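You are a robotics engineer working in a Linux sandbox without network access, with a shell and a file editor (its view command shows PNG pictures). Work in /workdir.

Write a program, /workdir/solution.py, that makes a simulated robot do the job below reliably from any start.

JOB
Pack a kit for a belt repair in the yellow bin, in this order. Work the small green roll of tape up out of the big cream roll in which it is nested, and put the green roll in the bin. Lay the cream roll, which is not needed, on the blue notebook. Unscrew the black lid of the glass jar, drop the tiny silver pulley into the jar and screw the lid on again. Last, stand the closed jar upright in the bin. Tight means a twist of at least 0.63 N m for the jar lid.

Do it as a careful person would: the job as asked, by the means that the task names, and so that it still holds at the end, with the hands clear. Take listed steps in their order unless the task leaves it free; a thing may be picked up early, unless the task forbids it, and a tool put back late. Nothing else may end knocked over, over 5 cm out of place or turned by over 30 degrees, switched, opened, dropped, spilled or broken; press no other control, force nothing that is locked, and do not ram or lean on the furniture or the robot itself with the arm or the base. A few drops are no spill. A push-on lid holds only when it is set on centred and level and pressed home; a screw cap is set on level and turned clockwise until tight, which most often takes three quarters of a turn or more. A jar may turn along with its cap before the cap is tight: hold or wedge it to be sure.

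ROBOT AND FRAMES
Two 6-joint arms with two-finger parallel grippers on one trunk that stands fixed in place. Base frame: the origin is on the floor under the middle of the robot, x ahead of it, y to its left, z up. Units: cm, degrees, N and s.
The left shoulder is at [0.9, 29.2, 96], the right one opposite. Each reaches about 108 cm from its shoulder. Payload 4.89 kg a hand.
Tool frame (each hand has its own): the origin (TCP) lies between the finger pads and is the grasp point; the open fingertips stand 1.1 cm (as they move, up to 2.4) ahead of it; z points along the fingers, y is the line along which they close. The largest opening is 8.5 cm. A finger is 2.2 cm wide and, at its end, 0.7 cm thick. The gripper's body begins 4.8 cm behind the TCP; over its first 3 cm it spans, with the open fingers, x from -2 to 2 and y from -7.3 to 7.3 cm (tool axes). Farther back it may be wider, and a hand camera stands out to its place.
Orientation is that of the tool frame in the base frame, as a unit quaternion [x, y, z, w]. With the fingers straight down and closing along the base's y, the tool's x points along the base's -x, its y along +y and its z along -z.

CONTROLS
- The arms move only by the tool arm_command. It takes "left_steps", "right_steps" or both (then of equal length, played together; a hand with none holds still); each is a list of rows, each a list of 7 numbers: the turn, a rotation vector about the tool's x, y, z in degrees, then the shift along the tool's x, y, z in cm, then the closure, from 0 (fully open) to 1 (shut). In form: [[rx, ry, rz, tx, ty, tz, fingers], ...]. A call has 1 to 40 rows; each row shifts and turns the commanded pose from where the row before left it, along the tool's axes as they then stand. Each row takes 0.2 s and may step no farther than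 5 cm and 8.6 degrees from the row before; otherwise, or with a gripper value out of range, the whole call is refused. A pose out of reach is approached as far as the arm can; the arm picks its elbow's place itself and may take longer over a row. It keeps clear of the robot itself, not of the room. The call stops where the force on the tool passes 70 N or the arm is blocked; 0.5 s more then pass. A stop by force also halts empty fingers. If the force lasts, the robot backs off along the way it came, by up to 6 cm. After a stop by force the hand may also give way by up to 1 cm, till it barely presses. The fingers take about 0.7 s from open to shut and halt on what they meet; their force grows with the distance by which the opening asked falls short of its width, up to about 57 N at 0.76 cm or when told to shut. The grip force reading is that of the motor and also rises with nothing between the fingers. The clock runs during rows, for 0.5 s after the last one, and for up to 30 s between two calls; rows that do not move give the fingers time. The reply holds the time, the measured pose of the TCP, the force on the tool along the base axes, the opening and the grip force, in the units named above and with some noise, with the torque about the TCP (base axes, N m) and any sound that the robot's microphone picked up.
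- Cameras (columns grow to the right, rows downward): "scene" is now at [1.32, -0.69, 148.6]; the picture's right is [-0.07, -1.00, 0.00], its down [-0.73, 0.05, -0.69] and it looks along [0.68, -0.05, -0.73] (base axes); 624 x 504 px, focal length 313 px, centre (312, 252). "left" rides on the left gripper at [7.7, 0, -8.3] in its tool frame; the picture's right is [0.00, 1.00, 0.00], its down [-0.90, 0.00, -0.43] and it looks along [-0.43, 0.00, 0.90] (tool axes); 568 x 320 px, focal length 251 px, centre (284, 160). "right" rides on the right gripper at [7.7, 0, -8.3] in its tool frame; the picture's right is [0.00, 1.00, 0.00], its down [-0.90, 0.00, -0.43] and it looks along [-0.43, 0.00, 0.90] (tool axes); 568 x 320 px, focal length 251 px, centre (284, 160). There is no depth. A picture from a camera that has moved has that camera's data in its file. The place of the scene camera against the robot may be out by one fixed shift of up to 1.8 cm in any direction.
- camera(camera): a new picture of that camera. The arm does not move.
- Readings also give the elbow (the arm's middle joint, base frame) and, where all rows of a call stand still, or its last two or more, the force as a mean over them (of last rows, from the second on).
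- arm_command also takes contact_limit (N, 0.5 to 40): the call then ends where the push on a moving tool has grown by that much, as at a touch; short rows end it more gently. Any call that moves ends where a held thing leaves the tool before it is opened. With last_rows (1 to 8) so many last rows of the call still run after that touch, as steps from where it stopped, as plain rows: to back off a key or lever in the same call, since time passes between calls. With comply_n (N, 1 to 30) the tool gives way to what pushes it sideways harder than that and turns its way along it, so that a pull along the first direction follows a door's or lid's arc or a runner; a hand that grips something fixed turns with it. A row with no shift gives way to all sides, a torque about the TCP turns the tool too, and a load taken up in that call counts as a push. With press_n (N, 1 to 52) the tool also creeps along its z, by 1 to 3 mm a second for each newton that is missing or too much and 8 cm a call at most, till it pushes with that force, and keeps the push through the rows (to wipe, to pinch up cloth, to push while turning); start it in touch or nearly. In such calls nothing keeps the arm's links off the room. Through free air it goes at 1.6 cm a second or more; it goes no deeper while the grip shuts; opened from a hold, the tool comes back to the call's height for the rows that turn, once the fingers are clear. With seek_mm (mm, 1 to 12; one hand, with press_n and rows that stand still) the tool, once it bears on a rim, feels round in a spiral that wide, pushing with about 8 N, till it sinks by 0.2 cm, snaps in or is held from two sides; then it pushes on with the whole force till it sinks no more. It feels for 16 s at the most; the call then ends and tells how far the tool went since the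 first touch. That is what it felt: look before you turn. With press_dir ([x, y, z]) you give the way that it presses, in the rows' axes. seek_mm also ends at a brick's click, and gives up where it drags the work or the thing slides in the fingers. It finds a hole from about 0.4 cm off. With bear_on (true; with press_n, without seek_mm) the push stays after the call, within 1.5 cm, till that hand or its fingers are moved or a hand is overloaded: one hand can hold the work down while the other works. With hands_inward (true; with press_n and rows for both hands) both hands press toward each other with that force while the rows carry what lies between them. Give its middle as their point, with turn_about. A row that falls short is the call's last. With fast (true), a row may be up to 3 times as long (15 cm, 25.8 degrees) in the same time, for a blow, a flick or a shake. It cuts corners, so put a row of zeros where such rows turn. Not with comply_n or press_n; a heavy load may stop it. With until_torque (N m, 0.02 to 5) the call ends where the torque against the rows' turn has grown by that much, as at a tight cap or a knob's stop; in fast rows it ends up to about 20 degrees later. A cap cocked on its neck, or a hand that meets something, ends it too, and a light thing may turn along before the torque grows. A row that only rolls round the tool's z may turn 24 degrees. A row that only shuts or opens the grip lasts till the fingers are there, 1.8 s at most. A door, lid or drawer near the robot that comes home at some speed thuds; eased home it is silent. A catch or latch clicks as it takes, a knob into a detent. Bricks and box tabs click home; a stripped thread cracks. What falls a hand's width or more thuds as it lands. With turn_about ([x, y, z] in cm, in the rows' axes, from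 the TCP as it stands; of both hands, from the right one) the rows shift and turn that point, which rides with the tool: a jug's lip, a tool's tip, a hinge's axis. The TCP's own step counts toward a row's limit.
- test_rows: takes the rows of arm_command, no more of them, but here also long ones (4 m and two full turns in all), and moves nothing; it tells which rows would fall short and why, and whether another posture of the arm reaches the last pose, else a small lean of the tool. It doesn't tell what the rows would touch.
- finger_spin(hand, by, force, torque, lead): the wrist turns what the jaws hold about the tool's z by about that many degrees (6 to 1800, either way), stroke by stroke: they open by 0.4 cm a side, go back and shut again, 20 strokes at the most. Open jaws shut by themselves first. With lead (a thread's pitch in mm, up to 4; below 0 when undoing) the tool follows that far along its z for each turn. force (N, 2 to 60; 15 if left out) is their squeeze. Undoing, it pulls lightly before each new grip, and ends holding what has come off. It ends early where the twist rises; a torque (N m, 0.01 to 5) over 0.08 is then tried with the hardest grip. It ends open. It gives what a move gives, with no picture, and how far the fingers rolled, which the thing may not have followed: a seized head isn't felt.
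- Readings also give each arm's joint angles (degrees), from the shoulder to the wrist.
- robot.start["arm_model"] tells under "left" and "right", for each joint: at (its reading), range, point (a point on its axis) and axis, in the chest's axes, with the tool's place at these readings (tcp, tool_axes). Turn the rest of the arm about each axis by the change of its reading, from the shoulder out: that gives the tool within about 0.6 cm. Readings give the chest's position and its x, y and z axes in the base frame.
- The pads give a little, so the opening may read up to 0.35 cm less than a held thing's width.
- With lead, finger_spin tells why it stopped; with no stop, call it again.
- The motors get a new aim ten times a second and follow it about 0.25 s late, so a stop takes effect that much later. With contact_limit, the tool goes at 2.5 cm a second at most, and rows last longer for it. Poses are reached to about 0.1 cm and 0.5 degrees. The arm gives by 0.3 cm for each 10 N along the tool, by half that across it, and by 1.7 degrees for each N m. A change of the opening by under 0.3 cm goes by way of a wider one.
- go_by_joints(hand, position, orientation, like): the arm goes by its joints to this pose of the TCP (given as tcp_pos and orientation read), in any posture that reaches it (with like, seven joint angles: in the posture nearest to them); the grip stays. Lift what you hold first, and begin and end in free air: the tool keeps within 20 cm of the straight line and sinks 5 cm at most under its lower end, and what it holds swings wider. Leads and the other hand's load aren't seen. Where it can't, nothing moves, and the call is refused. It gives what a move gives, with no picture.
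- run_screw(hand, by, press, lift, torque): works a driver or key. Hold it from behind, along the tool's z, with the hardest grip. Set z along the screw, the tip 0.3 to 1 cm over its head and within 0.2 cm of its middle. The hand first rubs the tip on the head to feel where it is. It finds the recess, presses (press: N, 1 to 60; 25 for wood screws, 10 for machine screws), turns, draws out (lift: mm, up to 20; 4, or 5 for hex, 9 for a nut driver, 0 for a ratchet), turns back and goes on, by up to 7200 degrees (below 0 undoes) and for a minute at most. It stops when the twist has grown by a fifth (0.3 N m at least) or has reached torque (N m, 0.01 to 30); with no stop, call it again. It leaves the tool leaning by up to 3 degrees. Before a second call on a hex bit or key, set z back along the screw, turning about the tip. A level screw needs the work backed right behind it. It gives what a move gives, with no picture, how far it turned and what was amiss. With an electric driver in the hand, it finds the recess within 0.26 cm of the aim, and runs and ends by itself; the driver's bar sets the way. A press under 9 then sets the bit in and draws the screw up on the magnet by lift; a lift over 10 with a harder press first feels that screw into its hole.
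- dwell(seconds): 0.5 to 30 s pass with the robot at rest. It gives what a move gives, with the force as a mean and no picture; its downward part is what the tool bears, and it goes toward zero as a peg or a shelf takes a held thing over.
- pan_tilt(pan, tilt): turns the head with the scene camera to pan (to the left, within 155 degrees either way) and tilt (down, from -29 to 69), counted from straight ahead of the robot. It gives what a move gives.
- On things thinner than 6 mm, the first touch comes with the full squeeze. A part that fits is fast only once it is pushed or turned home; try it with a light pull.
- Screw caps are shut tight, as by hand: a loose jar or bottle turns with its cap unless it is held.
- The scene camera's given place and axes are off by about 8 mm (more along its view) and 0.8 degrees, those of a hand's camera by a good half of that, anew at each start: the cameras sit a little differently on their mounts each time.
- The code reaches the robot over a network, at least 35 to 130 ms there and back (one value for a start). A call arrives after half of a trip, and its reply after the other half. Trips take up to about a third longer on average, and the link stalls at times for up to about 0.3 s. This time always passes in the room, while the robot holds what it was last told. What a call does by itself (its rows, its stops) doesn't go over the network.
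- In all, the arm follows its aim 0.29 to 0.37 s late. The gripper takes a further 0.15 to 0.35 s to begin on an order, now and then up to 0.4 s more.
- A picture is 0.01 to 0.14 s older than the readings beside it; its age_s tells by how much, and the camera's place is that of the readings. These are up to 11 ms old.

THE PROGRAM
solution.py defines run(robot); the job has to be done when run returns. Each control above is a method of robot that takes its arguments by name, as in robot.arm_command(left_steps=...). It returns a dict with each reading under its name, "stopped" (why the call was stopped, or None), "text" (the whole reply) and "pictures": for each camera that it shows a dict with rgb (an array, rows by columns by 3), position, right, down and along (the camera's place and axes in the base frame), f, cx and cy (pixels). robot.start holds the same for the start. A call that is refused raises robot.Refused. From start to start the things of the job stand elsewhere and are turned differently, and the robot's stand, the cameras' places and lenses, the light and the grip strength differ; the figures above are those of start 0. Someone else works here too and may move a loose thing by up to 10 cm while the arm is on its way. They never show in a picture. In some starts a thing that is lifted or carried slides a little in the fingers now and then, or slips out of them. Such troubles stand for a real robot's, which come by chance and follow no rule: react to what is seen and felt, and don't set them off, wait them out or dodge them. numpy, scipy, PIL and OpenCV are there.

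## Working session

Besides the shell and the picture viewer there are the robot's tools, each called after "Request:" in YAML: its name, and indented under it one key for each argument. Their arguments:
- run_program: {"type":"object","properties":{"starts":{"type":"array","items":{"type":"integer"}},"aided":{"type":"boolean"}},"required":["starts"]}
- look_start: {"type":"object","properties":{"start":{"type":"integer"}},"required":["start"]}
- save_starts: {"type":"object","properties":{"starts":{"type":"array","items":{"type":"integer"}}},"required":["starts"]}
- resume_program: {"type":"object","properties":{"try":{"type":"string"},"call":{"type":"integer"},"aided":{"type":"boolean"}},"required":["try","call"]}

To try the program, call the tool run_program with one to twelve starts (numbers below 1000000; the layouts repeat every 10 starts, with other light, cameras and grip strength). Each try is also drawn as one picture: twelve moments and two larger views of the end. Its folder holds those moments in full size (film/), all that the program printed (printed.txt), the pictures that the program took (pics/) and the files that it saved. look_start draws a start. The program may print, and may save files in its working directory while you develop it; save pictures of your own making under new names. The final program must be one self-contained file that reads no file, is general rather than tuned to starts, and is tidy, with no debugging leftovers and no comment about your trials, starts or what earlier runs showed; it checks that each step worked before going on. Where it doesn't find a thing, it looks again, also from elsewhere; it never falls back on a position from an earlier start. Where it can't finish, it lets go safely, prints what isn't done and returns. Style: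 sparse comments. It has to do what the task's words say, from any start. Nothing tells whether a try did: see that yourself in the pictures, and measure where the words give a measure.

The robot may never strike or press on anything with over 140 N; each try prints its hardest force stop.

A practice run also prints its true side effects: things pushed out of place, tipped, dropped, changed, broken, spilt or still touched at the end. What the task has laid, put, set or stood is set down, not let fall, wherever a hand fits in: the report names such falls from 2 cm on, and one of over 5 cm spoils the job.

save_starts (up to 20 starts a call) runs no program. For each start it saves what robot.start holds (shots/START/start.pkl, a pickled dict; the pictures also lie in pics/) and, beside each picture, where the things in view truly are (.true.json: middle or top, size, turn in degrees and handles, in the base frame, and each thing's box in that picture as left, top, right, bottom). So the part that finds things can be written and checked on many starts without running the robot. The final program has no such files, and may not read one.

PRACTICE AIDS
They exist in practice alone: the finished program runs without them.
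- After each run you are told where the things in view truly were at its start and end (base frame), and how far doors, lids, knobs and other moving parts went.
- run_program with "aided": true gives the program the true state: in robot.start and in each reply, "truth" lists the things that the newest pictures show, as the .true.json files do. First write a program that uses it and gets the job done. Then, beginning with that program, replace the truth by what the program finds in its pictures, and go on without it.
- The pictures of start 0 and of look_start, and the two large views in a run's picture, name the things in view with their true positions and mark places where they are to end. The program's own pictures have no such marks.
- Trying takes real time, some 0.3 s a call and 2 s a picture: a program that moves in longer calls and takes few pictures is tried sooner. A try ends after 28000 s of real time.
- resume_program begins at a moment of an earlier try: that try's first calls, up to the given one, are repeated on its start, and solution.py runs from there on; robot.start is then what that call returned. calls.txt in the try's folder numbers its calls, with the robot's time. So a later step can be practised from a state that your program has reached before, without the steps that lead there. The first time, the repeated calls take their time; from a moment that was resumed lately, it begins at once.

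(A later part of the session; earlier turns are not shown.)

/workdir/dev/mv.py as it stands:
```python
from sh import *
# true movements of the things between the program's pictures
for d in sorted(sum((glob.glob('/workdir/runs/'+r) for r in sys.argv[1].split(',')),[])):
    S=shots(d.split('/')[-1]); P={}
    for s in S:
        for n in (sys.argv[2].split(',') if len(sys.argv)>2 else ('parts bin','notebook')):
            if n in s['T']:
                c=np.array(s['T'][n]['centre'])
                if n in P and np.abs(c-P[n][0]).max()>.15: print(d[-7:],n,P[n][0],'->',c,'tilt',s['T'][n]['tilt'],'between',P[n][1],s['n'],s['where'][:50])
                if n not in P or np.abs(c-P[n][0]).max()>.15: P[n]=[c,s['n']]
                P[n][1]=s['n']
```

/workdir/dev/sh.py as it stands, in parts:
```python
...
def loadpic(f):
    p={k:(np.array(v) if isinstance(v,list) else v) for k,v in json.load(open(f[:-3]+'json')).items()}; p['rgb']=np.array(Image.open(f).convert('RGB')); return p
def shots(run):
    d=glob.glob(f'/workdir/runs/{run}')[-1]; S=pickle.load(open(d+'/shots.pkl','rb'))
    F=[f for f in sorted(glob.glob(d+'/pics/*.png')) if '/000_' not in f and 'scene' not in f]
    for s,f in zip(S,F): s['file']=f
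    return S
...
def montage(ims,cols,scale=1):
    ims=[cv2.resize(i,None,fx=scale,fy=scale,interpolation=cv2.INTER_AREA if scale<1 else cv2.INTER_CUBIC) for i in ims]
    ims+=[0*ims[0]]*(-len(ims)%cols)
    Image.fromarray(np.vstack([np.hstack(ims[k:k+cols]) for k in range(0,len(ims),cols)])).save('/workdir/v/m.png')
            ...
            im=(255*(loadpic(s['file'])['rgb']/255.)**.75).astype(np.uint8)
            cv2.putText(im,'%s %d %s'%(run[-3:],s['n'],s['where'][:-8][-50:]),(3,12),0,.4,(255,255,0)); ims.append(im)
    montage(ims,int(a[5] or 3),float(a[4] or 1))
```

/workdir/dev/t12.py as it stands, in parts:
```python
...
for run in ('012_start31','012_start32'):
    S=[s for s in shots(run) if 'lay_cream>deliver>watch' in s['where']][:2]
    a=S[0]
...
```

Request:
run_program:
  starts: [36,37,38,39,40,41,42,43,44,45]
  aided: true

```text
start 36: the program ran to its end; ended at 620 s after 231 calls; force stops 0; side effects: none; picture: runs/015_start36/film.png
truly, at the start (base frame, cm): insulating tape middle [58.8, 13.3, 96.9], turned 180.0 degrees; parts bin middle [67.4, -10.5, 102.2], turned 72.0 degrees; masking tape middle [50.0, 10.3, 97.2], turned 180.0 degrees; notebook middle [71.1, 14.7, 96.6], turned 173.0 degrees; wash jar middle [57.4, 28.3, 100.9], turned 32.0 degrees; belt pulley middle [46.9, 24.9, 96.8], turned -145.0 degrees; motor bin top [67.4, -10.5, 96.4], turned 72.0 degrees; jar lid middle [57.4, 28.3, 105.4], turned 32.0 degrees
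truly, at the end (base frame, cm): insulating tape middle [74.4, -12.7, 97.3], turned 94.0 degrees; parts bin middle [67.4, -10.5, 102.2], turned 72.0 degrees; masking tape middle [71.1, 14.6, 98.4], turned 163.0 degrees; notebook middle [71.1, 14.7, 96.6], turned 173.0 degrees; wash jar middle [65.8, -10.3, 101.3], turned 0.0 degrees; belt pulley middle [65.6, -10.2, 97.6], turned -164.0 degrees
truly, parts that move: top tool chest drawer slides from 0 (shut) to 375 (open) mm: 0 at the start, 0 to 0 on the way, 0 at the end; second tool chest drawer slides from 0 (shut) to 375 (open) mm: 0 at the start, 0 to 0 on the way, 0 at the end; third tool chest drawer slides from 0 (shut) to 375 (open) mm: 0 at the start, 0 to 0 on the way, 0 at the end; fourth tool chest drawer slides from 0 (shut) to 375 (open) mm: 0 at the start, 0 to 0 on the way, 0 at the end
Trouble: go_by_joints was refused: it found no way there; nothing moved
The kit is packed.

start 37: the program ran to its end; ended at 793 s after 312 calls; force stops 0; side effects: jar tipped; jar was dropped, not set down; picture: runs/015_start37/film.png
truly, at the start (base frame, cm): insulating tape middle [52.0, -0.6, 96.9], turned 180.0 degrees; parts bin middle [60.5, -22.9, 102.2], turned 98.0 degrees; masking tape middle [52.0, -0.6, 97.2], turned 180.0 degrees; notebook middle [72.4, 2.3, 96.6], turned -148.0 degrees; wash jar middle [60.2, 19.2, 100.9], turned 15.0 degrees; belt pulley middle [49.1, 16.1, 96.8], turned -77.0 degrees; motor bin top [60.5, -22.9, 96.4], turned 98.0 degrees; jar lid middle [60.2, 19.2, 105.4], turned 15.0 degrees
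truly, at the end (base frame, cm): insulating tape middle [67.1, -22.3, 97.3], turned 149.0 degrees; parts bin middle [60.7, -24.4, 102.2], turned 100.0 degrees; masking tape middle [72.1, 2.1, 98.4], turned 105.0 degrees; notebook middle [72.4, 2.3, 96.6], turned -148.0 degrees; wash jar middle [56.4, -26.2, 100.3], turned -165.0 degrees; belt pulley middle [55.1, -23.4, 97.6], turned -161.0 degrees; jar lid middle [57.7, -30.6, 100.2], turned -163.0 degrees
truly, parts that move: top tool chest drawer slides from 0 (shut) to 375 (open) mm: 0 at the start, 0 to 0 on the way, 0 at the end; second tool chest drawer slides from 0 (shut) to 375 (open) mm: 0 at the start, 0 to 0 on the way, 0 at the end; third tool chest drawer slides from 0 (shut) to 375 (open) mm: 0 at the start, 0 to 0 on the way, 0 at the end; fourth tool chest drawer slides from 0 (shut) to 375 (open) mm: 0 at the start, 0 to 0 on the way, 0 at the end
Trouble: the jar is not in sight
Trouble: the fingers missed the pulley
Trouble: the jar left the fingers
Trouble: the jar is not in sight
Trouble: the jar is not in sight
Trouble: the jar is not in sight
Trouble: the jar is not in sight
Not done: stand the jar in the bin

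start 38: the program ran to its end; ended at 521 s after 197 calls; force stops 0; side effects: none; picture: runs/015_start38/film.png
truly, at the start (base frame, cm): insulating tape middle [52.0, -14.8, 96.9], turned 179.0 degrees; parts bin middle [58.0, -28.6, 102.2], turned 101.0 degrees; masking tape middle [52.0, -5.9, 97.2], turned 180.0 degrees; notebook middle [71.9, 5.0, 96.6], turned 122.0 degrees; wash jar middle [60.0, 19.7, 100.9], turned 22.0 degrees; belt pulley middle [49.7, 7.1, 96.8], turned -75.0 degrees; motor bin top [58.0, -28.6, 96.4], turned 101.0 degrees; jar lid middle [60.0, 19.7, 105.4], turned 22.0 degrees
truly, at the end (base frame, cm): insulating tape middle [64.4, -26.7, 97.3], turned -155.0 degrees; parts bin middle [58.0, -28.6, 102.2], turned 101.0 degrees; masking tape middle [72.0, 4.4, 98.4], turned 129.0 degrees; notebook middle [71.9, 5.0, 96.6], turned 122.0 degrees; wash jar middle [56.0, -29.4, 101.3], turned -91.0 degrees; belt pulley middle [56.0, -29.3, 97.6], turned -161.0 degrees; motor bin top [58.0, -28.6, 96.4], turned 101.0 degrees; jar lid middle [56.0, -29.4, 105.8], turned -177.0 degrees
truly, parts that move: top tool chest drawer slides from 0 (shut) to 375 (open) mm: 0 at the start, 0 to 0 on the way, 0 at the end; second tool chest drawer slides from 0 (shut) to 375 (open) mm: 0 at the start, 0 to 0 on the way, 0 at the end; third tool chest drawer slides from 0 (shut) to 375 (open) mm: 0 at the start, 0 to 0 on the way, 0 at the end; fourth tool chest drawer slides from 0 (shut) to 375 (open) mm: 0 at the start, 0 to 0 on the way, 0 at the end
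The kit is packed.

start 39: the program ran to its end; ended at 479 s after 186 calls; force stops 0; side effects: none; picture: runs/015_start39/film.png
truly, at the start (base frame, cm): insulating tape middle [65.3, 4.0, 96.9], turned -180.0 degrees; parts bin middle [71.3, -17.4, 102.2], turned -88.0 degrees; masking tape middle [64.6, 4.0, 97.2], turned 180.0 degrees; notebook middle [81.5, 5.0, 96.6], turned 180.0 degrees; wash jar middle [61.1, 26.9, 100.9], turned -134.0 degrees; belt pulley middle [51.0, 30.5, 96.8], turned -135.0 degrees; motor bin top [71.3, -17.4, 96.4], turned -88.0 degrees; jar lid middle [61.1, 26.9, 105.4], turned -134.0 degrees
truly, at the end (base frame, cm): insulating tape middle [64.1, -17.0, 97.3], turned -83.0 degrees; parts bin middle [71.2, -17.2, 102.2], turned -89.0 degrees; masking tape middle [66.5, 6.1, 97.2], turned -180.0 degrees; notebook middle [81.5, 5.0, 96.6], turned 180.0 degrees; wash jar middle [61.1, 26.9, 100.9], turned -134.0 degrees; belt pulley middle [51.0, 30.5, 96.8], turned -135.0 degrees; motor bin top [71.2, -17.2, 96.4], turned -89.0 degrees; jar lid middle [61.1, 26.9, 105.4], turned -134.0 degrees
truly, parts that move: top tool chest drawer slides from 0 (shut) to 375 (open) mm: 0 at the start, 0 to 0 on the way, 0 at the end; second tool chest drawer slides from 0 (shut) to 375 (open) mm: 0 at the start, 0 to 0 on the way, 0 at the end; third tool chest drawer slides from 0 (shut) to 375 (open) mm: 0 at the start, 0 to 0 on the way, 0 at the end; fourth tool chest drawer slides from 0 (shut) to 375 (open) mm: 0 at the start, 0 to 0 on the way, 0 at the end
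Trouble: the notebook is not in sight
Trouble: the notebook is not in sight
Trouble: the notebook is not in sight
Trouble: the notebook is not in sight
Trouble: the notebook is not in sight
Not done: lay the cream roll on the notebook; unscrew the lid; drop the pulley into the jar; screw the lid on; stand the jar in the bin

start 40: the program ran to its end; ended at 543 s after 198 calls; force stops 0; side effects: none; picture: runs/015_start40/film.png
truly, at the start (base frame, cm): insulating tape middle [53.8, 8.0, 96.9], turned 180.0 degrees; parts bin middle [53.6, -18.5, 102.2], turned -128.0 degrees; masking tape middle [45.0, 5.0, 97.2], turned 180.0 degrees; notebook middle [72.2, 12.7, 96.6], turned -105.0 degrees; wash jar middle [44.8, 22.1, 100.9], turned -156.0 degrees; belt pulley middle [50.6, 13.0, 96.8], turned 81.0 degrees; motor bin top [53.6, -18.5, 96.4], turned -128.0 degrees; jar lid middle [44.8, 22.1, 105.4], turned -156.0 degrees
truly, at the end (base frame, cm): insulating tape middle [48.2, -13.6, 97.3], turned -153.0 degrees; parts bin middle [53.6, -18.5, 102.2], turned -128.0 degrees; masking tape middle [72.2, 12.6, 98.4], turned 133.0 degrees; notebook middle [72.2, 12.7, 96.6], turned -105.0 degrees; wash jar middle [55.2, -19.6, 101.3], turned 164.0 degrees; belt pulley middle [55.0, -19.4, 97.6], turned -108.0 degrees; motor bin top [53.6, -18.5, 96.4], turned -128.0 degrees; jar lid middle [55.2, -19.6, 105.8], turned 76.0 degrees
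truly, parts that move: top tool chest drawer slides from 0 (shut) to 375 (open) mm: 0 at the start, 0 to 0 on the way, 0 at the end; second tool chest drawer slides from 0 (shut) to 375 (open) mm: 0 at the start, 0 to 0 on the way, 0 at the end; third tool chest drawer slides from 0 (shut) to 375 (open) mm: 0 at the start, 0 to 0 on the way, 0 at the end; fourth tool chest drawer slides from 0 (shut) to 375 (open) mm: 0 at the start, 0 to 0 on the way, 0 at the end
The kit is packed.

start 41: the program ran to its end; ended at 541 s after 201 calls; force stops 0; side effects: none; picture: runs/015_start41/film.png
truly, at the start (base frame, cm): insulating tape middle [52.0, 1.3, 96.9], turned 180.0 degrees; parts bin middle [60.8, -23.1, 102.2], turned -170.0 degrees; masking tape middle [52.0, 1.3, 97.2], turned 180.0 degrees; notebook middle [69.9, 4.9, 96.6], turned -28.0 degrees; wash jar middle [46.2, 15.3, 100.9], turned -47.0 degrees; belt pulley middle [69.2, 20.4, 96.8], turned -27.0 degrees; motor bin top [60.8, -23.1, 96.4], turned -170.0 degrees; jar lid middle [46.2, 15.3, 105.4], turned -47.0 degrees
truly, at the end (base frame, cm): parts bin middle [60.7, -23.2, 102.2], turned -170.0 degrees; masking tape middle [70.5, 4.4, 98.4], turned 118.0 degrees; notebook middle [69.9, 4.9, 96.6], turned -28.0 degrees; wash jar middle [61.2, -25.2, 101.3], turned -80.0 degrees; belt pulley middle [61.2, -25.2, 97.6], turned -7.0 degrees; motor bin top [60.7, -23.2, 96.4], turned -170.0 degrees; jar lid middle [61.2, -25.2, 105.8], turned -167.0 degrees
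truly, parts that move: top tool chest drawer slides from 0 (shut) to 375 (open) mm: 0 at the start, 0 to 0 on the way, 0 at the end; second tool chest drawer slides from 0 (shut) to 375 (open) mm: 0 at the start, 0 to 0 on the way, 0 at the end; third tool chest drawer slides from 0 (shut) to 375 (open) mm: 0 at the start, 0 to 0 on the way, 0 at the end; fourth tool chest drawer slides from 0 (shut) to 375 (open) mm: 0 at the start, 0 to 0 on the way, 0 at the end
The kit is packed.

start 42: the program ran to its end; ended at 669 s after 247 calls; force stops 0; side effects: none; picture: runs/015_start42/film.png
truly, at the start (base frame, cm): insulating tape middle [48.5, -9.9, 96.9], turned -180.0 degrees; parts bin middle [57.0, -23.8, 102.2], turned -90.0 degrees; masking tape middle [53.7, -0.8, 97.2], turned -180.0 degrees; notebook middle [71.7, 8.8, 96.6], turned -163.0 degrees; wash jar middle [65.9, 28.0, 100.9], turned -73.0 degrees; belt pulley middle [42.0, -14.7, 96.8], turned 26.0 degrees; motor bin top [57.0, -23.8, 96.4], turned -90.0 degrees; jar lid middle [65.9, 28.0, 105.4], turned -73.0 degrees
truly, at the end (base frame, cm): insulating tape middle [49.7, -24.2, 97.3], turned 78.0 degrees; parts bin middle [57.0, -23.8, 102.2], turned -90.0 degrees; masking tape middle [71.6, 8.9, 98.4], turned 129.0 degrees; notebook middle [71.7, 8.8, 96.6], turned -163.0 degrees; wash jar middle [58.9, -23.8, 101.3], turned -92.0 degrees; belt pulley middle [58.6, -24.2, 97.6], turned 63.0 degrees; motor bin top [57.0, -23.8, 96.4], turned -90.0 degrees; jar lid middle [58.9, -23.8, 105.8], turned 178.0 degrees
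truly, parts that move: top tool chest drawer slides from 0 (shut) to 375 (open) mm: 0 at the start, 0 to 0 on the way, 0 at the end; second tool chest drawer slides from 0 (shut) to 375 (open) mm: 0 at the start, 0 to 0 on the way, 0 at the end; third tool chest drawer slides from 0 (shut) to 375 (open) mm: 0 at the start, 0 to 0 on the way, 0 at the end; fourth tool chest drawer slides from 0 (shut) to 375 (open) mm: 0 at the start, 0 to 0 on the way, 0 at the end
Trouble: the jar has been moved
The kit is packed.

start 43: the program ran to its end; ended at 591 s after 220 calls; force stops 0; side effects: none; picture: runs/015_start43/film.png
truly, at the start (base frame, cm): insulating tape middle [57.0, 14.1, 96.9], turned 180.0 degrees; parts bin middle [67.9, -12.6, 102.2], turned 115.0 degrees; masking tape middle [57.0, 14.1, 97.2], turned 180.0 degrees; notebook middle [80.0, 27.1, 96.6], turned -53.0 degrees; wash jar middle [49.7, 34.2, 100.9], turned 164.0 degrees; belt pulley middle [67.7, 15.7, 96.8], turned 109.0 degrees; motor bin top [67.9, -12.6, 96.4], turned 115.0 degrees; jar lid middle [49.7, 34.2, 105.4], turned 164.0 degrees
truly, at the end (base frame, cm): insulating tape middle [73.9, -9.8, 97.3], turned 143.0 degrees; parts bin middle [68.1, -12.9, 102.2], turned 114.0 degrees; masking tape middle [80.0, 26.4, 98.4], turned 146.0 degrees; notebook middle [80.0, 27.1, 96.6], turned -53.0 degrees; wash jar middle [65.4, -14.2, 101.3], turned 64.0 degrees; belt pulley middle [65.4, -13.8, 97.6], turned 21.0 degrees
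truly, parts that move: top tool chest drawer slides from 0 (shut) to 375 (open) mm: 0 at the start, 0 to 0 on the way, 0 at the end; second tool chest drawer slides from 0 (shut) to 375 (open) mm: 0 at the start, 0 to 0 on the way, 0 at the end; third tool chest drawer slides from 0 (shut) to 375 (open) mm: 0 at the start, 0 to 0 on the way, 0 at the end; fourth tool chest drawer slides from 0 (shut) to 375 (open) mm: 0 at the start, 0 to 0 on the way, 0 at the end
The kit is packed.

start 44: the program ran to its end; ended at 548 s after 209 calls; force stops 0; side effects: none; picture: runs/015_start44/film.png
truly, at the start (base frame, cm): insulating tape middle [52.0, 13.5, 96.9], turned -180.0 degrees; parts bin middle [66.4, -9.8, 102.2], turned -142.0 degrees; masking tape middle [52.0, 13.5, 97.2], turned -180.0 degrees; notebook middle [74.8, 20.5, 96.6], turned 86.0 degrees; wash jar middle [52.4, 33.1, 100.9], turned 14.0 degrees; belt pulley middle [60.9, 15.1, 96.8], turned 166.0 degrees; motor bin top [66.4, -9.8, 96.4], turned -142.0 degrees; jar lid middle [52.4, 33.1, 105.4], turned 14.0 degrees; top tool chest drawer middle [51.7, 5.0, 87.2], slid to 0.0 (shut 0.0, open 37.5)
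truly, at the end (base frame, cm): insulating tape middle [62.0, -4.1, 97.3], turned -155.0 degrees; parts bin middle [66.4, -9.8, 102.2], turned -142.0 degrees; masking tape middle [74.7, 21.4, 98.4], turned -173.0 degrees; notebook middle [74.8, 20.5, 96.6], turned 86.0 degrees; wash jar middle [67.6, -11.4, 101.3], turned -51.0 degrees; belt pulley middle [67.6, -11.3, 97.6], turned 130.0 degrees; motor bin top [66.4, -9.8, 96.4], turned -142.0 degrees
truly, parts that move: top tool chest drawer slides from 0 (shut) to 375 (open) mm: 0 at the start, 0 to 0 on the way, 0 at the end; second tool chest drawer slides from 0 (shut) to 375 (open) mm: 0 at the start, 0 to 0 on the way, 0 at the end; third tool chest drawer slides from 0 (shut) to 375 (open) mm: 0 at the start, 0 to 0 on the way, 0 at the end; fourth tool chest drawer slides from 0 (shut) to 375 (open) mm: 0 at the start, 0 to 0 on the way, 0 at the end
The kit is packed.

start 45: the program ran to its end; ended at 642 s after 231 calls; force stops 0; side effects: none; picture: runs/015_start45/film.png
truly, at the start (base frame, cm): insulating tape middle [65.4, -6.8, 96.9], turned -180.0 degrees; parts bin middle [65.6, -30.2, 102.2], turned -92.0 degrees; masking tape middle [65.4, -6.1, 97.2], turned 180.0 degrees; notebook middle [80.1, -4.7, 96.6], turned 171.0 degrees; wash jar middle [65.3, 20.4, 100.9], turned 50.0 degrees; belt pulley middle [69.8, 8.8, 96.8], turned -82.0 degrees; motor bin top [65.6, -30.2, 96.4], turned -92.0 degrees; jar lid middle [65.3, 20.4, 105.4], turned 50.0 degrees
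truly, at the end (base frame, cm): insulating tape middle [58.3, -30.5, 97.3], turned 82.0 degrees; parts bin middle [65.6, -30.2, 102.2], turned -92.0 degrees; masking tape middle [80.5, -4.7, 98.4], turned 112.0 degrees; notebook middle [80.1, -4.7, 96.6], turned 171.0 degrees; wash jar middle [67.6, -30.2, 101.3], turned 59.0 degrees; belt pulley middle [67.4, -30.2, 97.6], turned -50.0 degrees; motor bin top [65.6, -30.2, 96.4], turned -92.0 degrees
truly, parts that move: top tool chest drawer slides from 0 (shut) to 375 (open) mm: 0 at the start, 0 to 0 on the way, 0 at the end; second tool chest drawer slides from 0 (shut) to 375 (open) mm: 0 at the start, 0 to 0 on the way, 0 at the end; third tool chest drawer slides from 0 (shut) to 375 (open) mm: 0 at the start, 0 to 0 on the way, 0 at the end; fourth tool chest drawer slides from 0 (shut) to 375 (open) mm: 0 at the start, 0 to 0 on the way, 0 at the end
Trouble: the cream left the fingers
Trouble: the fingers missed the cream
The kit is packed.
```

```bash
cd /workdir/dev; python3 mv.py '015*'; cd ..; grep -v '^      find\|PIC' runs/015_start37/log.txt | grep -B7 -A3 TROUBLE | cut -c1-190 | head -70; grep -B6 -A1 'TROUBLE' runs/015_start36/log.txt | cut -c1-200; grep -B6 -A1 'TROUBLE' runs/015_start42/log.txt | cut -c1-200;  grep -B5 -A1 'TROUBLE' runs/015_start45/log.txt | cut -c1-200
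```

```text
start37 parts bin [ 60.5 -22.9 102.2] -> [ 60.6 -23.2 102.2] tilt 0 between 91 99 pack_green>put_in_bin>locate>look_down
start37 parts bin [ 60.6 -23.2 102.2] -> [ 60.7 -24.4 102.2] tilt 0 between 228 236 pack_jar>locate>look_down
start39 parts bin [ 71.3 -17.4 102.2] -> [ 71.2 -17.2 102.2] tilt 0 between 64 72 pack_green>put_in_bin>locate>look_down
start43 parts bin [ 67.9 -12.6 102.2] -> [ 68.1 -12.9 102.2] tilt 0 between 72 80 pack_green>put_in_bin>locate>look_down
35 76s take_stock>look_down>travel r [ 68.26 -25.63 126.38] F [0.0, 0.1, -0.1] w 8.51 g 0.1  
37 82s take_stock>locate>look_down>travel r [ 53.43   2.37 122.3 ] F [-0.2, -0.3, 0.4] w 8.51 g 0.1  
39 86s take_stock>locate>look_down>travel r [ 69.32   4.54 121.45] F [0.8, 0.2, -0.1] w 8.51 g 0.0  
41 90s take_stock>locate>look_down>travel r [ 68.33 -14.86 122.37] F [0.2, -0.5, -0.8] w 8.51 g 0.0  
43 95s take_stock>locate>look_down>travel r [ 58.37 -12.81 122.33] F [-0.1, 0.7, -0.2] w 8.51 g 0.1  
45 99s take_stock>locate>look_down>travel r [ 59.21 -28.06 122.26] F [-0.2, -1.0, -0.4] w 8.51 g 0.0  
47 104s take_stock>locate>look_down>travel r [ 71.32 -33.68 122.39] F [0.3, -0.3, 0.4] w 8.51 g 0.1  
TROUBLE the jar is not in sight
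49 106s recover>withdraw>let_go>fingers r [ 71.32 -33.68 122.4 ] F [0.1, 0.4, 0.5] w 8.51 g 0.1  
50 111s take_stock>look_down>travel>park r [ 31.17 -34.23 136.04] F [0.1, 0.1, -0.4] w 8.51 g 0.2  
51 112s take_stock>look_down>travel>park r [ 31.28 -34.45 136.14] F [-0.2, 0.4, 0.2] w 8.51 g 0.0  
--
164 416s drop_pulley>locate>look_down>travel>rise l [ 60.7   11.38 116.97] F [0.1, -0.6, -0.5] w 8.52 g 0.1  
165 418s drop_pulley>locate>look_down>travel l [ 53.94  13.47 122.31] F [0.1, 0.3, 0.3] w 8.52 g 0.1  
167 423s drop_pulley>take>travel l [ 49.13  16.21 117.13] F [-1.2, 0.1, 0.3] w 8.52 g 0.0  
169 424s drop_pulley>take>close_in>fingers l [ 49.13  16.21 117.13] F [0.4, -0.3, 0.8] w 3.46 g 0.0  
170 432s drop_pulley>take>close_in>feel_to l [ 49.05  16.02 101.01] F [-0.8, -0.3, 0.0] w 3.46 g 0.1  
171 435s drop_pulley>take>close_in l [49.09 15.95 98.64] F [-0.8, -0.3, 0.0] w 3.46 g 0.0  
172 437s drop_pulley>take>fingers l [49.09 15.95 98.64] F [-0.5, -0.7, -0.5] w 0.0 g 41.6  
TROUBLE the fingers missed the pulley
173 438s recover>withdraw>let_go>fingers l [49.09 15.95 98.64] F [-0.1, -1.3, 0.7] w 3.48 g 0.1  
174 441s recover>withdraw>rise l [ 48.99  15.96 112.98] F [-0.4, -0.4, -0.4] w 3.48 g 0.1  
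175 443s recover>withdraw>fingers l [ 48.99  15.96 112.98] F [0.5, 0.2, -0.2] w 8.52 g 0.1  
--
225 591s pack_jar>locate>look_down>travel r [ 49.38   0.94 121.97] F [0.4, 0.5, 0.8] w 8.54 g 0.1  
227 596s pack_jar>take>travel r [ 46.29   5.92 113.41] F [0.0, 0.2, 0.1] w 8.54 g 0.1  
229 599s pack_jar>take>close_in>feel_to r [ 46.35   6.13 108.96] F [-0.6, -0.4, -0.1] w 8.54 g 0.1  
230 603s pack_jar>take>close_in r [ 46.38   6.14 106.43] F [0.4, 0.1, -0.1] w 8.54 g 0.1  
231 605s pack_jar>take>fingers r [ 46.39   6.13 106.46] F [1.0, -0.8, -0.1] w 6.69 g 51.5  
232 608s pack_jar>put_in_bin>deliver>carry>rise r [ 46.36   6.17 120.09] F [0.2, -0.1, -1.8] w 6.69 g 51.2  
233 612s pack_jar>put_in_bin>deliver>carry r [ 58.03 -22.88 120.07] F [-0.5, 0.3, 0.1] w 0.07 g 1.9 stopped in row 17 (right hand): the held thing left the tool {'heard': 'thud'}
TROUBLE the jar left the fingers
234 614s recover>withdraw>let_go>fingers r [ 58.05 -22.88 120.  ] F [-0.4, 0.1, 0.7] w 8.53 g 0.1  
235 616s pack_jar>locate>look_down>travel r [ 63.55 -28.06 122.28] F [0.1, -0.3, 1.0] w 8.53 g 0.1  
237 620s pack_jar>locate>look_down>travel r [ 63.05 -25.77 122.33] F [0.2, 0.7, 0.0] w 8.53 g 0.1  
239 625s pack_jar>locate>look_down>travel r [ 58.1  -17.02 122.34] F [0.0, -0.2, 0.0] w 8.53 g 0.1  
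241 633s pack_jar>locate>look_down>travel r [ 53.39   2.28 122.31] F [0.2, 0.3, -0.1] w 8.53 g 0.2  
243 637s pack_jar>locate>look_down>travel r [ 69.22   4.64 121.44] F [-0.7, 0.3, -0.3] w 8.53 g 0.0  
245 641s pack_jar>locate>look_down>travel r [ 68.34 -14.98 122.3 ] F [0.2, 1.2, 0.0] w 8.53 g 0.0  
247 646s pack_jar>locate>look_down>travel r [ 58.36 -12.89 122.39] F [0.9, 0.3, 0.2] w 8.53 g 0.0  
249 651s pack_jar>locate>look_down>travel r [ 59.27 -27.81 122.26] F [-0.3, 0.5, 0.7] w 8.53 g 0.0  
251 656s pack_jar>locate>look_down>travel r [ 71.22 -33.75 122.35] F [-0.1, 0.8, -0.1] w 8.53 g 0.1  
TROUBLE the jar is not in sight
253 658s recover>withdraw>let_go>fingers r [ 71.21 -33.75 122.36] F [0.1, 0.6, -0.3] w 8.53 g 0.0  
254 660s pack_jar>locate>look_down>travel r [ 63.85 -29.45 122.22] F [-1.4, 0.8, -0.3] w 8.53 g 0.1  
256 664s pack_jar>locate>look_down>travel r [ 62.99 -25.7  122.3 ] F [-0.1, 0.4, 0.6] w 8.53 g 0.0  
258 669s pack_jar>locate>look_down>travel r [ 58.09 -17.1  122.3 ] F [-0.2, 0.4, -0.9] w 8.53 g 0.1  
260 677s pack_jar>locate>look_down>travel r [ 53.39   2.35 122.37] F [-0.2, -0.3, 0.4] w 8.53 g 0.1  
262 681s pack_jar>locate>look_down>travel r [ 69.25   4.46 121.42] F [0.0, 0.1, -0.3] w 8.53 g 0.0  
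264 685s pack_jar>locate>look_down>travel r [ 68.32 -14.96 122.35] F [0.1, -0.6, -0.4] w 8.53 g 0.1  
266 690s pack_jar>locate>look_down>travel r [ 58.34 -12.74 122.31] F [-0.4, -0.7, 1.4] w 8.53 g 0.0  
268 694s pack_jar>locate>look_down>travel r [ 59.19 -27.95 122.38] F [0.4, 0.2, 0.1] w 8.53 g 0.2  
270 699s pack_jar>locate>look_down>travel r [ 71.32 -33.68 122.31] F [0.4, 0.3, -0.1] w 8.53 g 0.1  
TROUBLE the jar is not in sight
272 701s recover>withdraw>let_go>fingers r [ 71.28 -33.68 122.33] F [0.3, 0.9, -0.6] w 8.53 g 0.0  
273 704s pack_jar>locate>look_down>travel r [ 63.76 -29.42 122.32] F [0.5, 0.5, 0.0] w 8.53 g 0.1  
275 707s pack_jar>locate>look_down>travel r [ 63.03 -25.7  122.31] F [0.1, 0.1, 0.3] w 8.53 g 0.1  
277 713s pack_jar>locate>look_down>travel r [ 58.07 -17.1  122.35] F [0.7, -0.4, -0.3] w 8.53 g 0.1  
279 720s pack_jar>locate>look_down>travel r [ 53.31   2.31 122.21] F [0.0, -0.8, -0.3] w 8.53 g 0.1  
281 724s pack_jar>locate>look_down>travel r [ 69.28   4.6  121.4 ] F [-0.1, -0.4, 0.3] w 8.53 g 0.1  
283 728s pack_jar>locate>look_down>travel r [ 68.3  -15.03 122.39] F [-0.1, -0.1, -0.6] w 8.53 g 0.0  
285 733s pack_jar>locate>look_down>travel r [ 58.33 -12.68 122.29] F [-0.5, -0.6, 0.2] w 8.53 g 0.1  
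287 737s pack_jar>locate>look_down>travel r [ 59.18 -27.91 122.34] F [0.2, 0.0, 0.3] w 8.53 g 0.1  
289 742s pack_jar>locate>look_down>travel r [ 71.33 -33.8  122.31] F [-0.3, -0.4, 0.5] w 8.53 g 0.0  
TROUBLE the jar is not in sight
291 744s recover>withdraw>let_go>fingers r [ 71.34 -33.8  122.3 ] F [-0.1, -0.7, -1.0] w 8.53 g 0.1  
292 747s pack_jar>locate>look_down>travel r [ 63.64 -29.46 122.32] F [0.1, 0.0, 0.1] w 8.53 g 0.1  
294 750s pack_jar>locate>look_down>travel r [ 63.13 -25.66 122.33] F [0.1, 0.4, 0.3] w 8.53 g 0.0  
296 755s pack_jar>locate>look_down>travel r [ 58.02 -16.96 122.27] F [-0.2, 0.2, 0.3] w 8.53 g 0.1  
298 763s pack_jar>locate>look_down>travel r [ 53.33   2.32 122.39] F [1.1, 0.5, 0.9] w 8.53 g 0.0  
      find bin  [ 67.53 -10.81  96.  ] err [ 0.13 -0.31] 
      find notebook  [71.25 14.65 96.  ] err [ 0.15 -0.05] 
      find cream  [70.9 14.8 97.2] err [-0.2  0.2] 
      find jar  [51.13 15.47 96.  ] err [0.03 0.07] 
160 422s close_jar>hold_jar>park l [ 31.17  33.39 136.15] F [-0.2, -0.3, 0.1] w 8.51 g 0.1  
161 424s close_jar>hold_jar>park l [ 31.27  34.36 136.16] F [-0.3, 0.5, -0.5] w 8.51 g 0.1  
TROUBLE go_by_joints was refused: it found no way there; nothing moved
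162 close_jar>hold_jar>swing REFUSED go_by_joints was refused: it found no way there; nothing moved
140 379s drop_pulley>take>close_in r [ 42.   -14.58  98.92] F [0.0, -0.6, 0.3] w 3.54 g 0.1  
141 381s drop_pulley>take>fingers r [ 42.01 -14.58  98.92] F [0.0, 0.4, -0.3] w 1.61 g 62.0  
142 384s drop_pulley>carry>rise r [ 42.02 -14.69 111.77] F [-0.4, -0.5, -0.3] w 1.61 g 61.6  
143 387s drop_pulley>carry r [ 44.68  -0.51 111.61] F [-0.2, 0.1, 0.2] w 1.61 g 61.8  
144 drop_pulley PIC right
      find jar near None  [45.0, -0.3, 100.9]
TROUBLE the jar has been moved
145 recover PIC right
77 181s lay_cream>take>close_in>fingers r [ 66.97 -10.4  112.98] F [0.4, 0.2, -1.1] w 3.96 g 0.2  
78 186s lay_cream>take>close_in>feel_to r [ 67.02 -10.39 101.14] F [-0.3, 0.5, 0.5] w 3.96 g 0.1  
79 190s lay_cream>take>close_in r [ 67.04 -10.47  98.73] F [-0.3, 0.4, 0.1] w 3.96 g 0.1  
80 191s lay_cream>take>fingers r [ 67.01 -10.44  98.64] F [-0.3, -0.6, -0.5] w 1.86 g 45.9  
81 193s lay_cream>deliver>carry>rise r [ 67.14 -10.4  101.13] F [0.8, -0.6, -0.2] w 0.02 g 36.3  
TROUBLE the cream left the fingers
82 195s recover>withdraw>let_go>fingers r [ 67.14 -10.4  101.13] F [-0.2, 1.0, -0.5] w 4.0 g 0.0  
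--
91 225s lay_cream>take>close_in>fingers r [ 67.35 -10.1  113.04] F [0.6, 0.1, -1.1] w 3.97 g 0.2  
92 231s lay_cream>take>close_in>feel_to r [ 67.03 -10.09 101.13] F [-0.1, 0.1, -0.3] w 3.97 g 0.0  
93 233s lay_cream>take>close_in>settle r [ 67.13 -10.1  101.15] F [0.6, 1.3, -0.8] w 3.97 g 0.0  
94 236s lay_cream>take>close_in r [ 67.15 -10.11  98.71] F [-0.8, -0.2, 0.0] w 3.97 g 0.1  
95 238s lay_cream>take>fingers r [ 67.15 -10.11  98.72] F [-0.2, -0.2, 0.6] w 0.0 g 36.3  
TROUBLE the fingers missed the cream
96 239s recover>withdraw>let_go>fingers r [ 67.15 -10.11  98.72] F [0.0, 1.0, -0.6] w 3.98 g 0.1  
```

View /workdir/runs/015_start37/film.png

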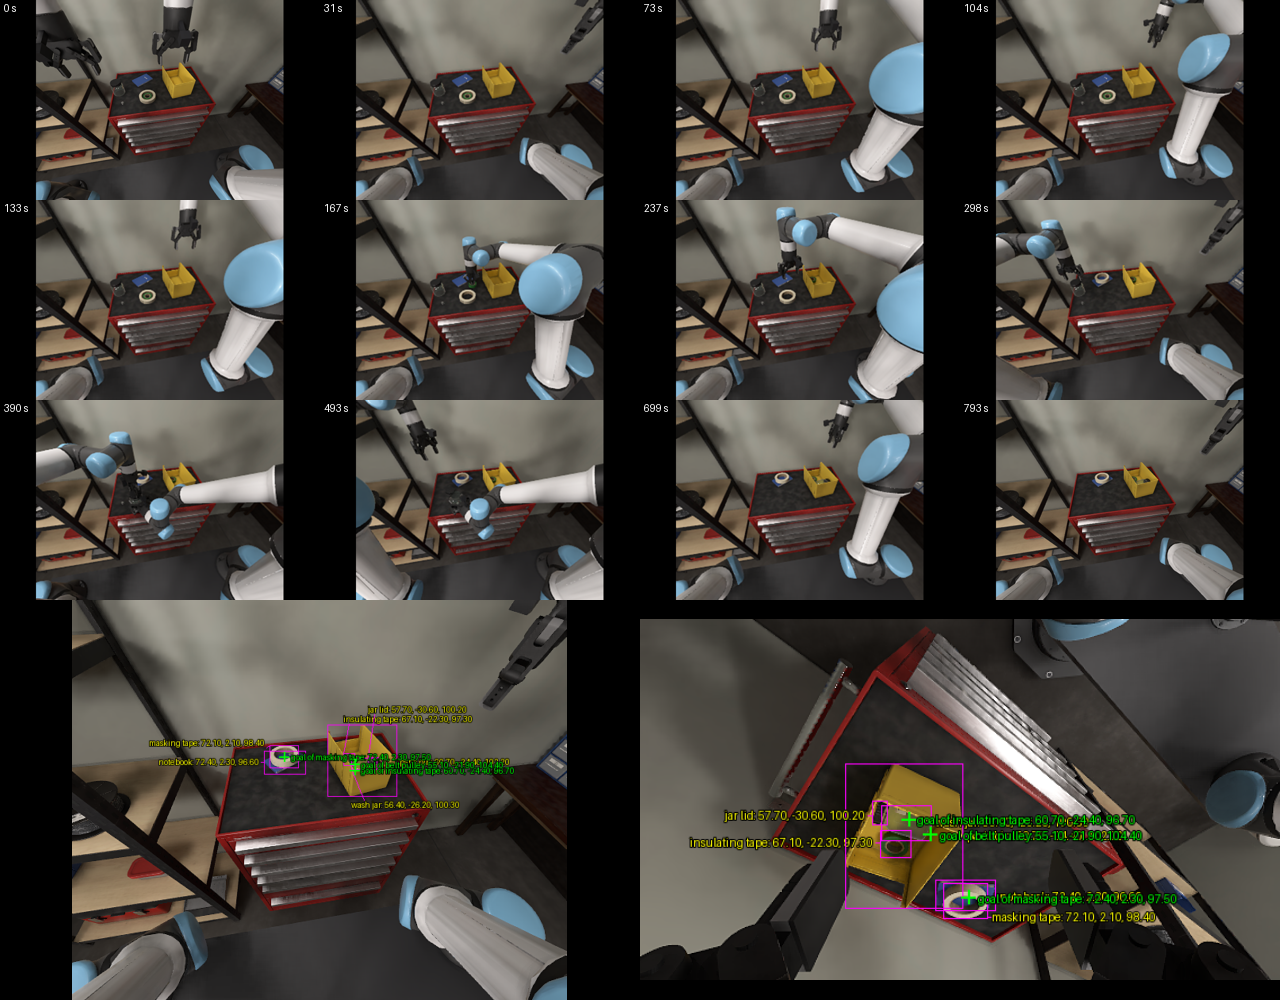

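```bash
cd /workdir; ls runs/015_start37; sed -n '231,235p' runs/015_start37/calls.txt | cut -c1-600; sed -n '/^25 \|take_stock/,/TROUBLE/p' runs/015_start37/log.txt | grep 'find jar' | head; grep -B4 TROUBLE runs/015_start39/log.txt | cut -c1-150 | head -14; cd dev; python3 - <<'E'
from sh import *
ims=[]
for run,pat,n in (('015_start37','take_stock',2),('015_start37','^(236|238) ',2),('015_start39','lay_cream>deliver>watch',2),('015_start42','^144 ',1),('015_start43','^(71|72) ',1),('015_start37','^(90|91) ',1)):
    for s in [s for s in shots(run) if re.search(pat,'%d %s'%(s['n'],s['where']))][:n]:
        im=(255*(loadpic(s['file'])['rgb']/255.)**.75).astype(np.uint8)
        cv2.putText(im,'%s %d %s'%(run[-3:],s['n'],s['where'][-50:]),(3,12),0,.4,(255,255,0)); ims.append(im)
montage(ims,3)
E
```

```text
calls.txt
film
film.png
log.txt
pics
printed.txt
shots.pkl
solution.py
231 604.7 s arm_command
232 607.9 s arm_command
233 611.7 s arm_command
234 613.6 s arm_command
235 616.3 s arm_command
      find jar  None  [60.2, 19.2, 100.9]
      find jar  None  [60.2, 19.2, 100.9]
      find jar  None  [60.2, 19.2, 100.9]
      find jar  None  [60.2, 19.2, 100.9]
      find jar  None  [60.2, 19.2, 100.9]
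      find jar  None  [60.2, 19.2, 100.9]
      find jar  None  [60.2, 19.2, 100.9]
      find jar  [60.19 19.25 96.  ] err [-0.01  0.05] 
      find jar  None  [60.2, 19.2, 100.9]
      find jar  None  [60.2, 19.2, 100.9]
86 219s lay_cream>deliver>watch>park r [ 31.36 -34.42 136.16] F [0.3, -0.8, -0.9] w 8.53 g 0.0  
87 lay_cream>deliver>watch PIC left
88 lay_cream>deliver>watch PIC right
      find notebook  None  [81.5, 5.0, 96.6]
TROUBLE the notebook is not in sight
--
109 279s lay_cream>deliver>watch>park r [ 31.35 -34.41 136.16] F [0.4, -0.2, -0.9] w 8.53 g 0.0  
110 lay_cream>deliver>watch PIC left
111 lay_cream>deliver>watch PIC right
      find notebook  None  [81.5, 5.0, 96.6]
TROUBLE the notebook is not in sight
--
131 338s lay_cream>deliver>watch>park r [ 31.35 -34.41 136.16] F [0.9, 0.6, 0.6] w 8.53 g 0.0  
132 lay_cream>deliver>watch PIC left
```

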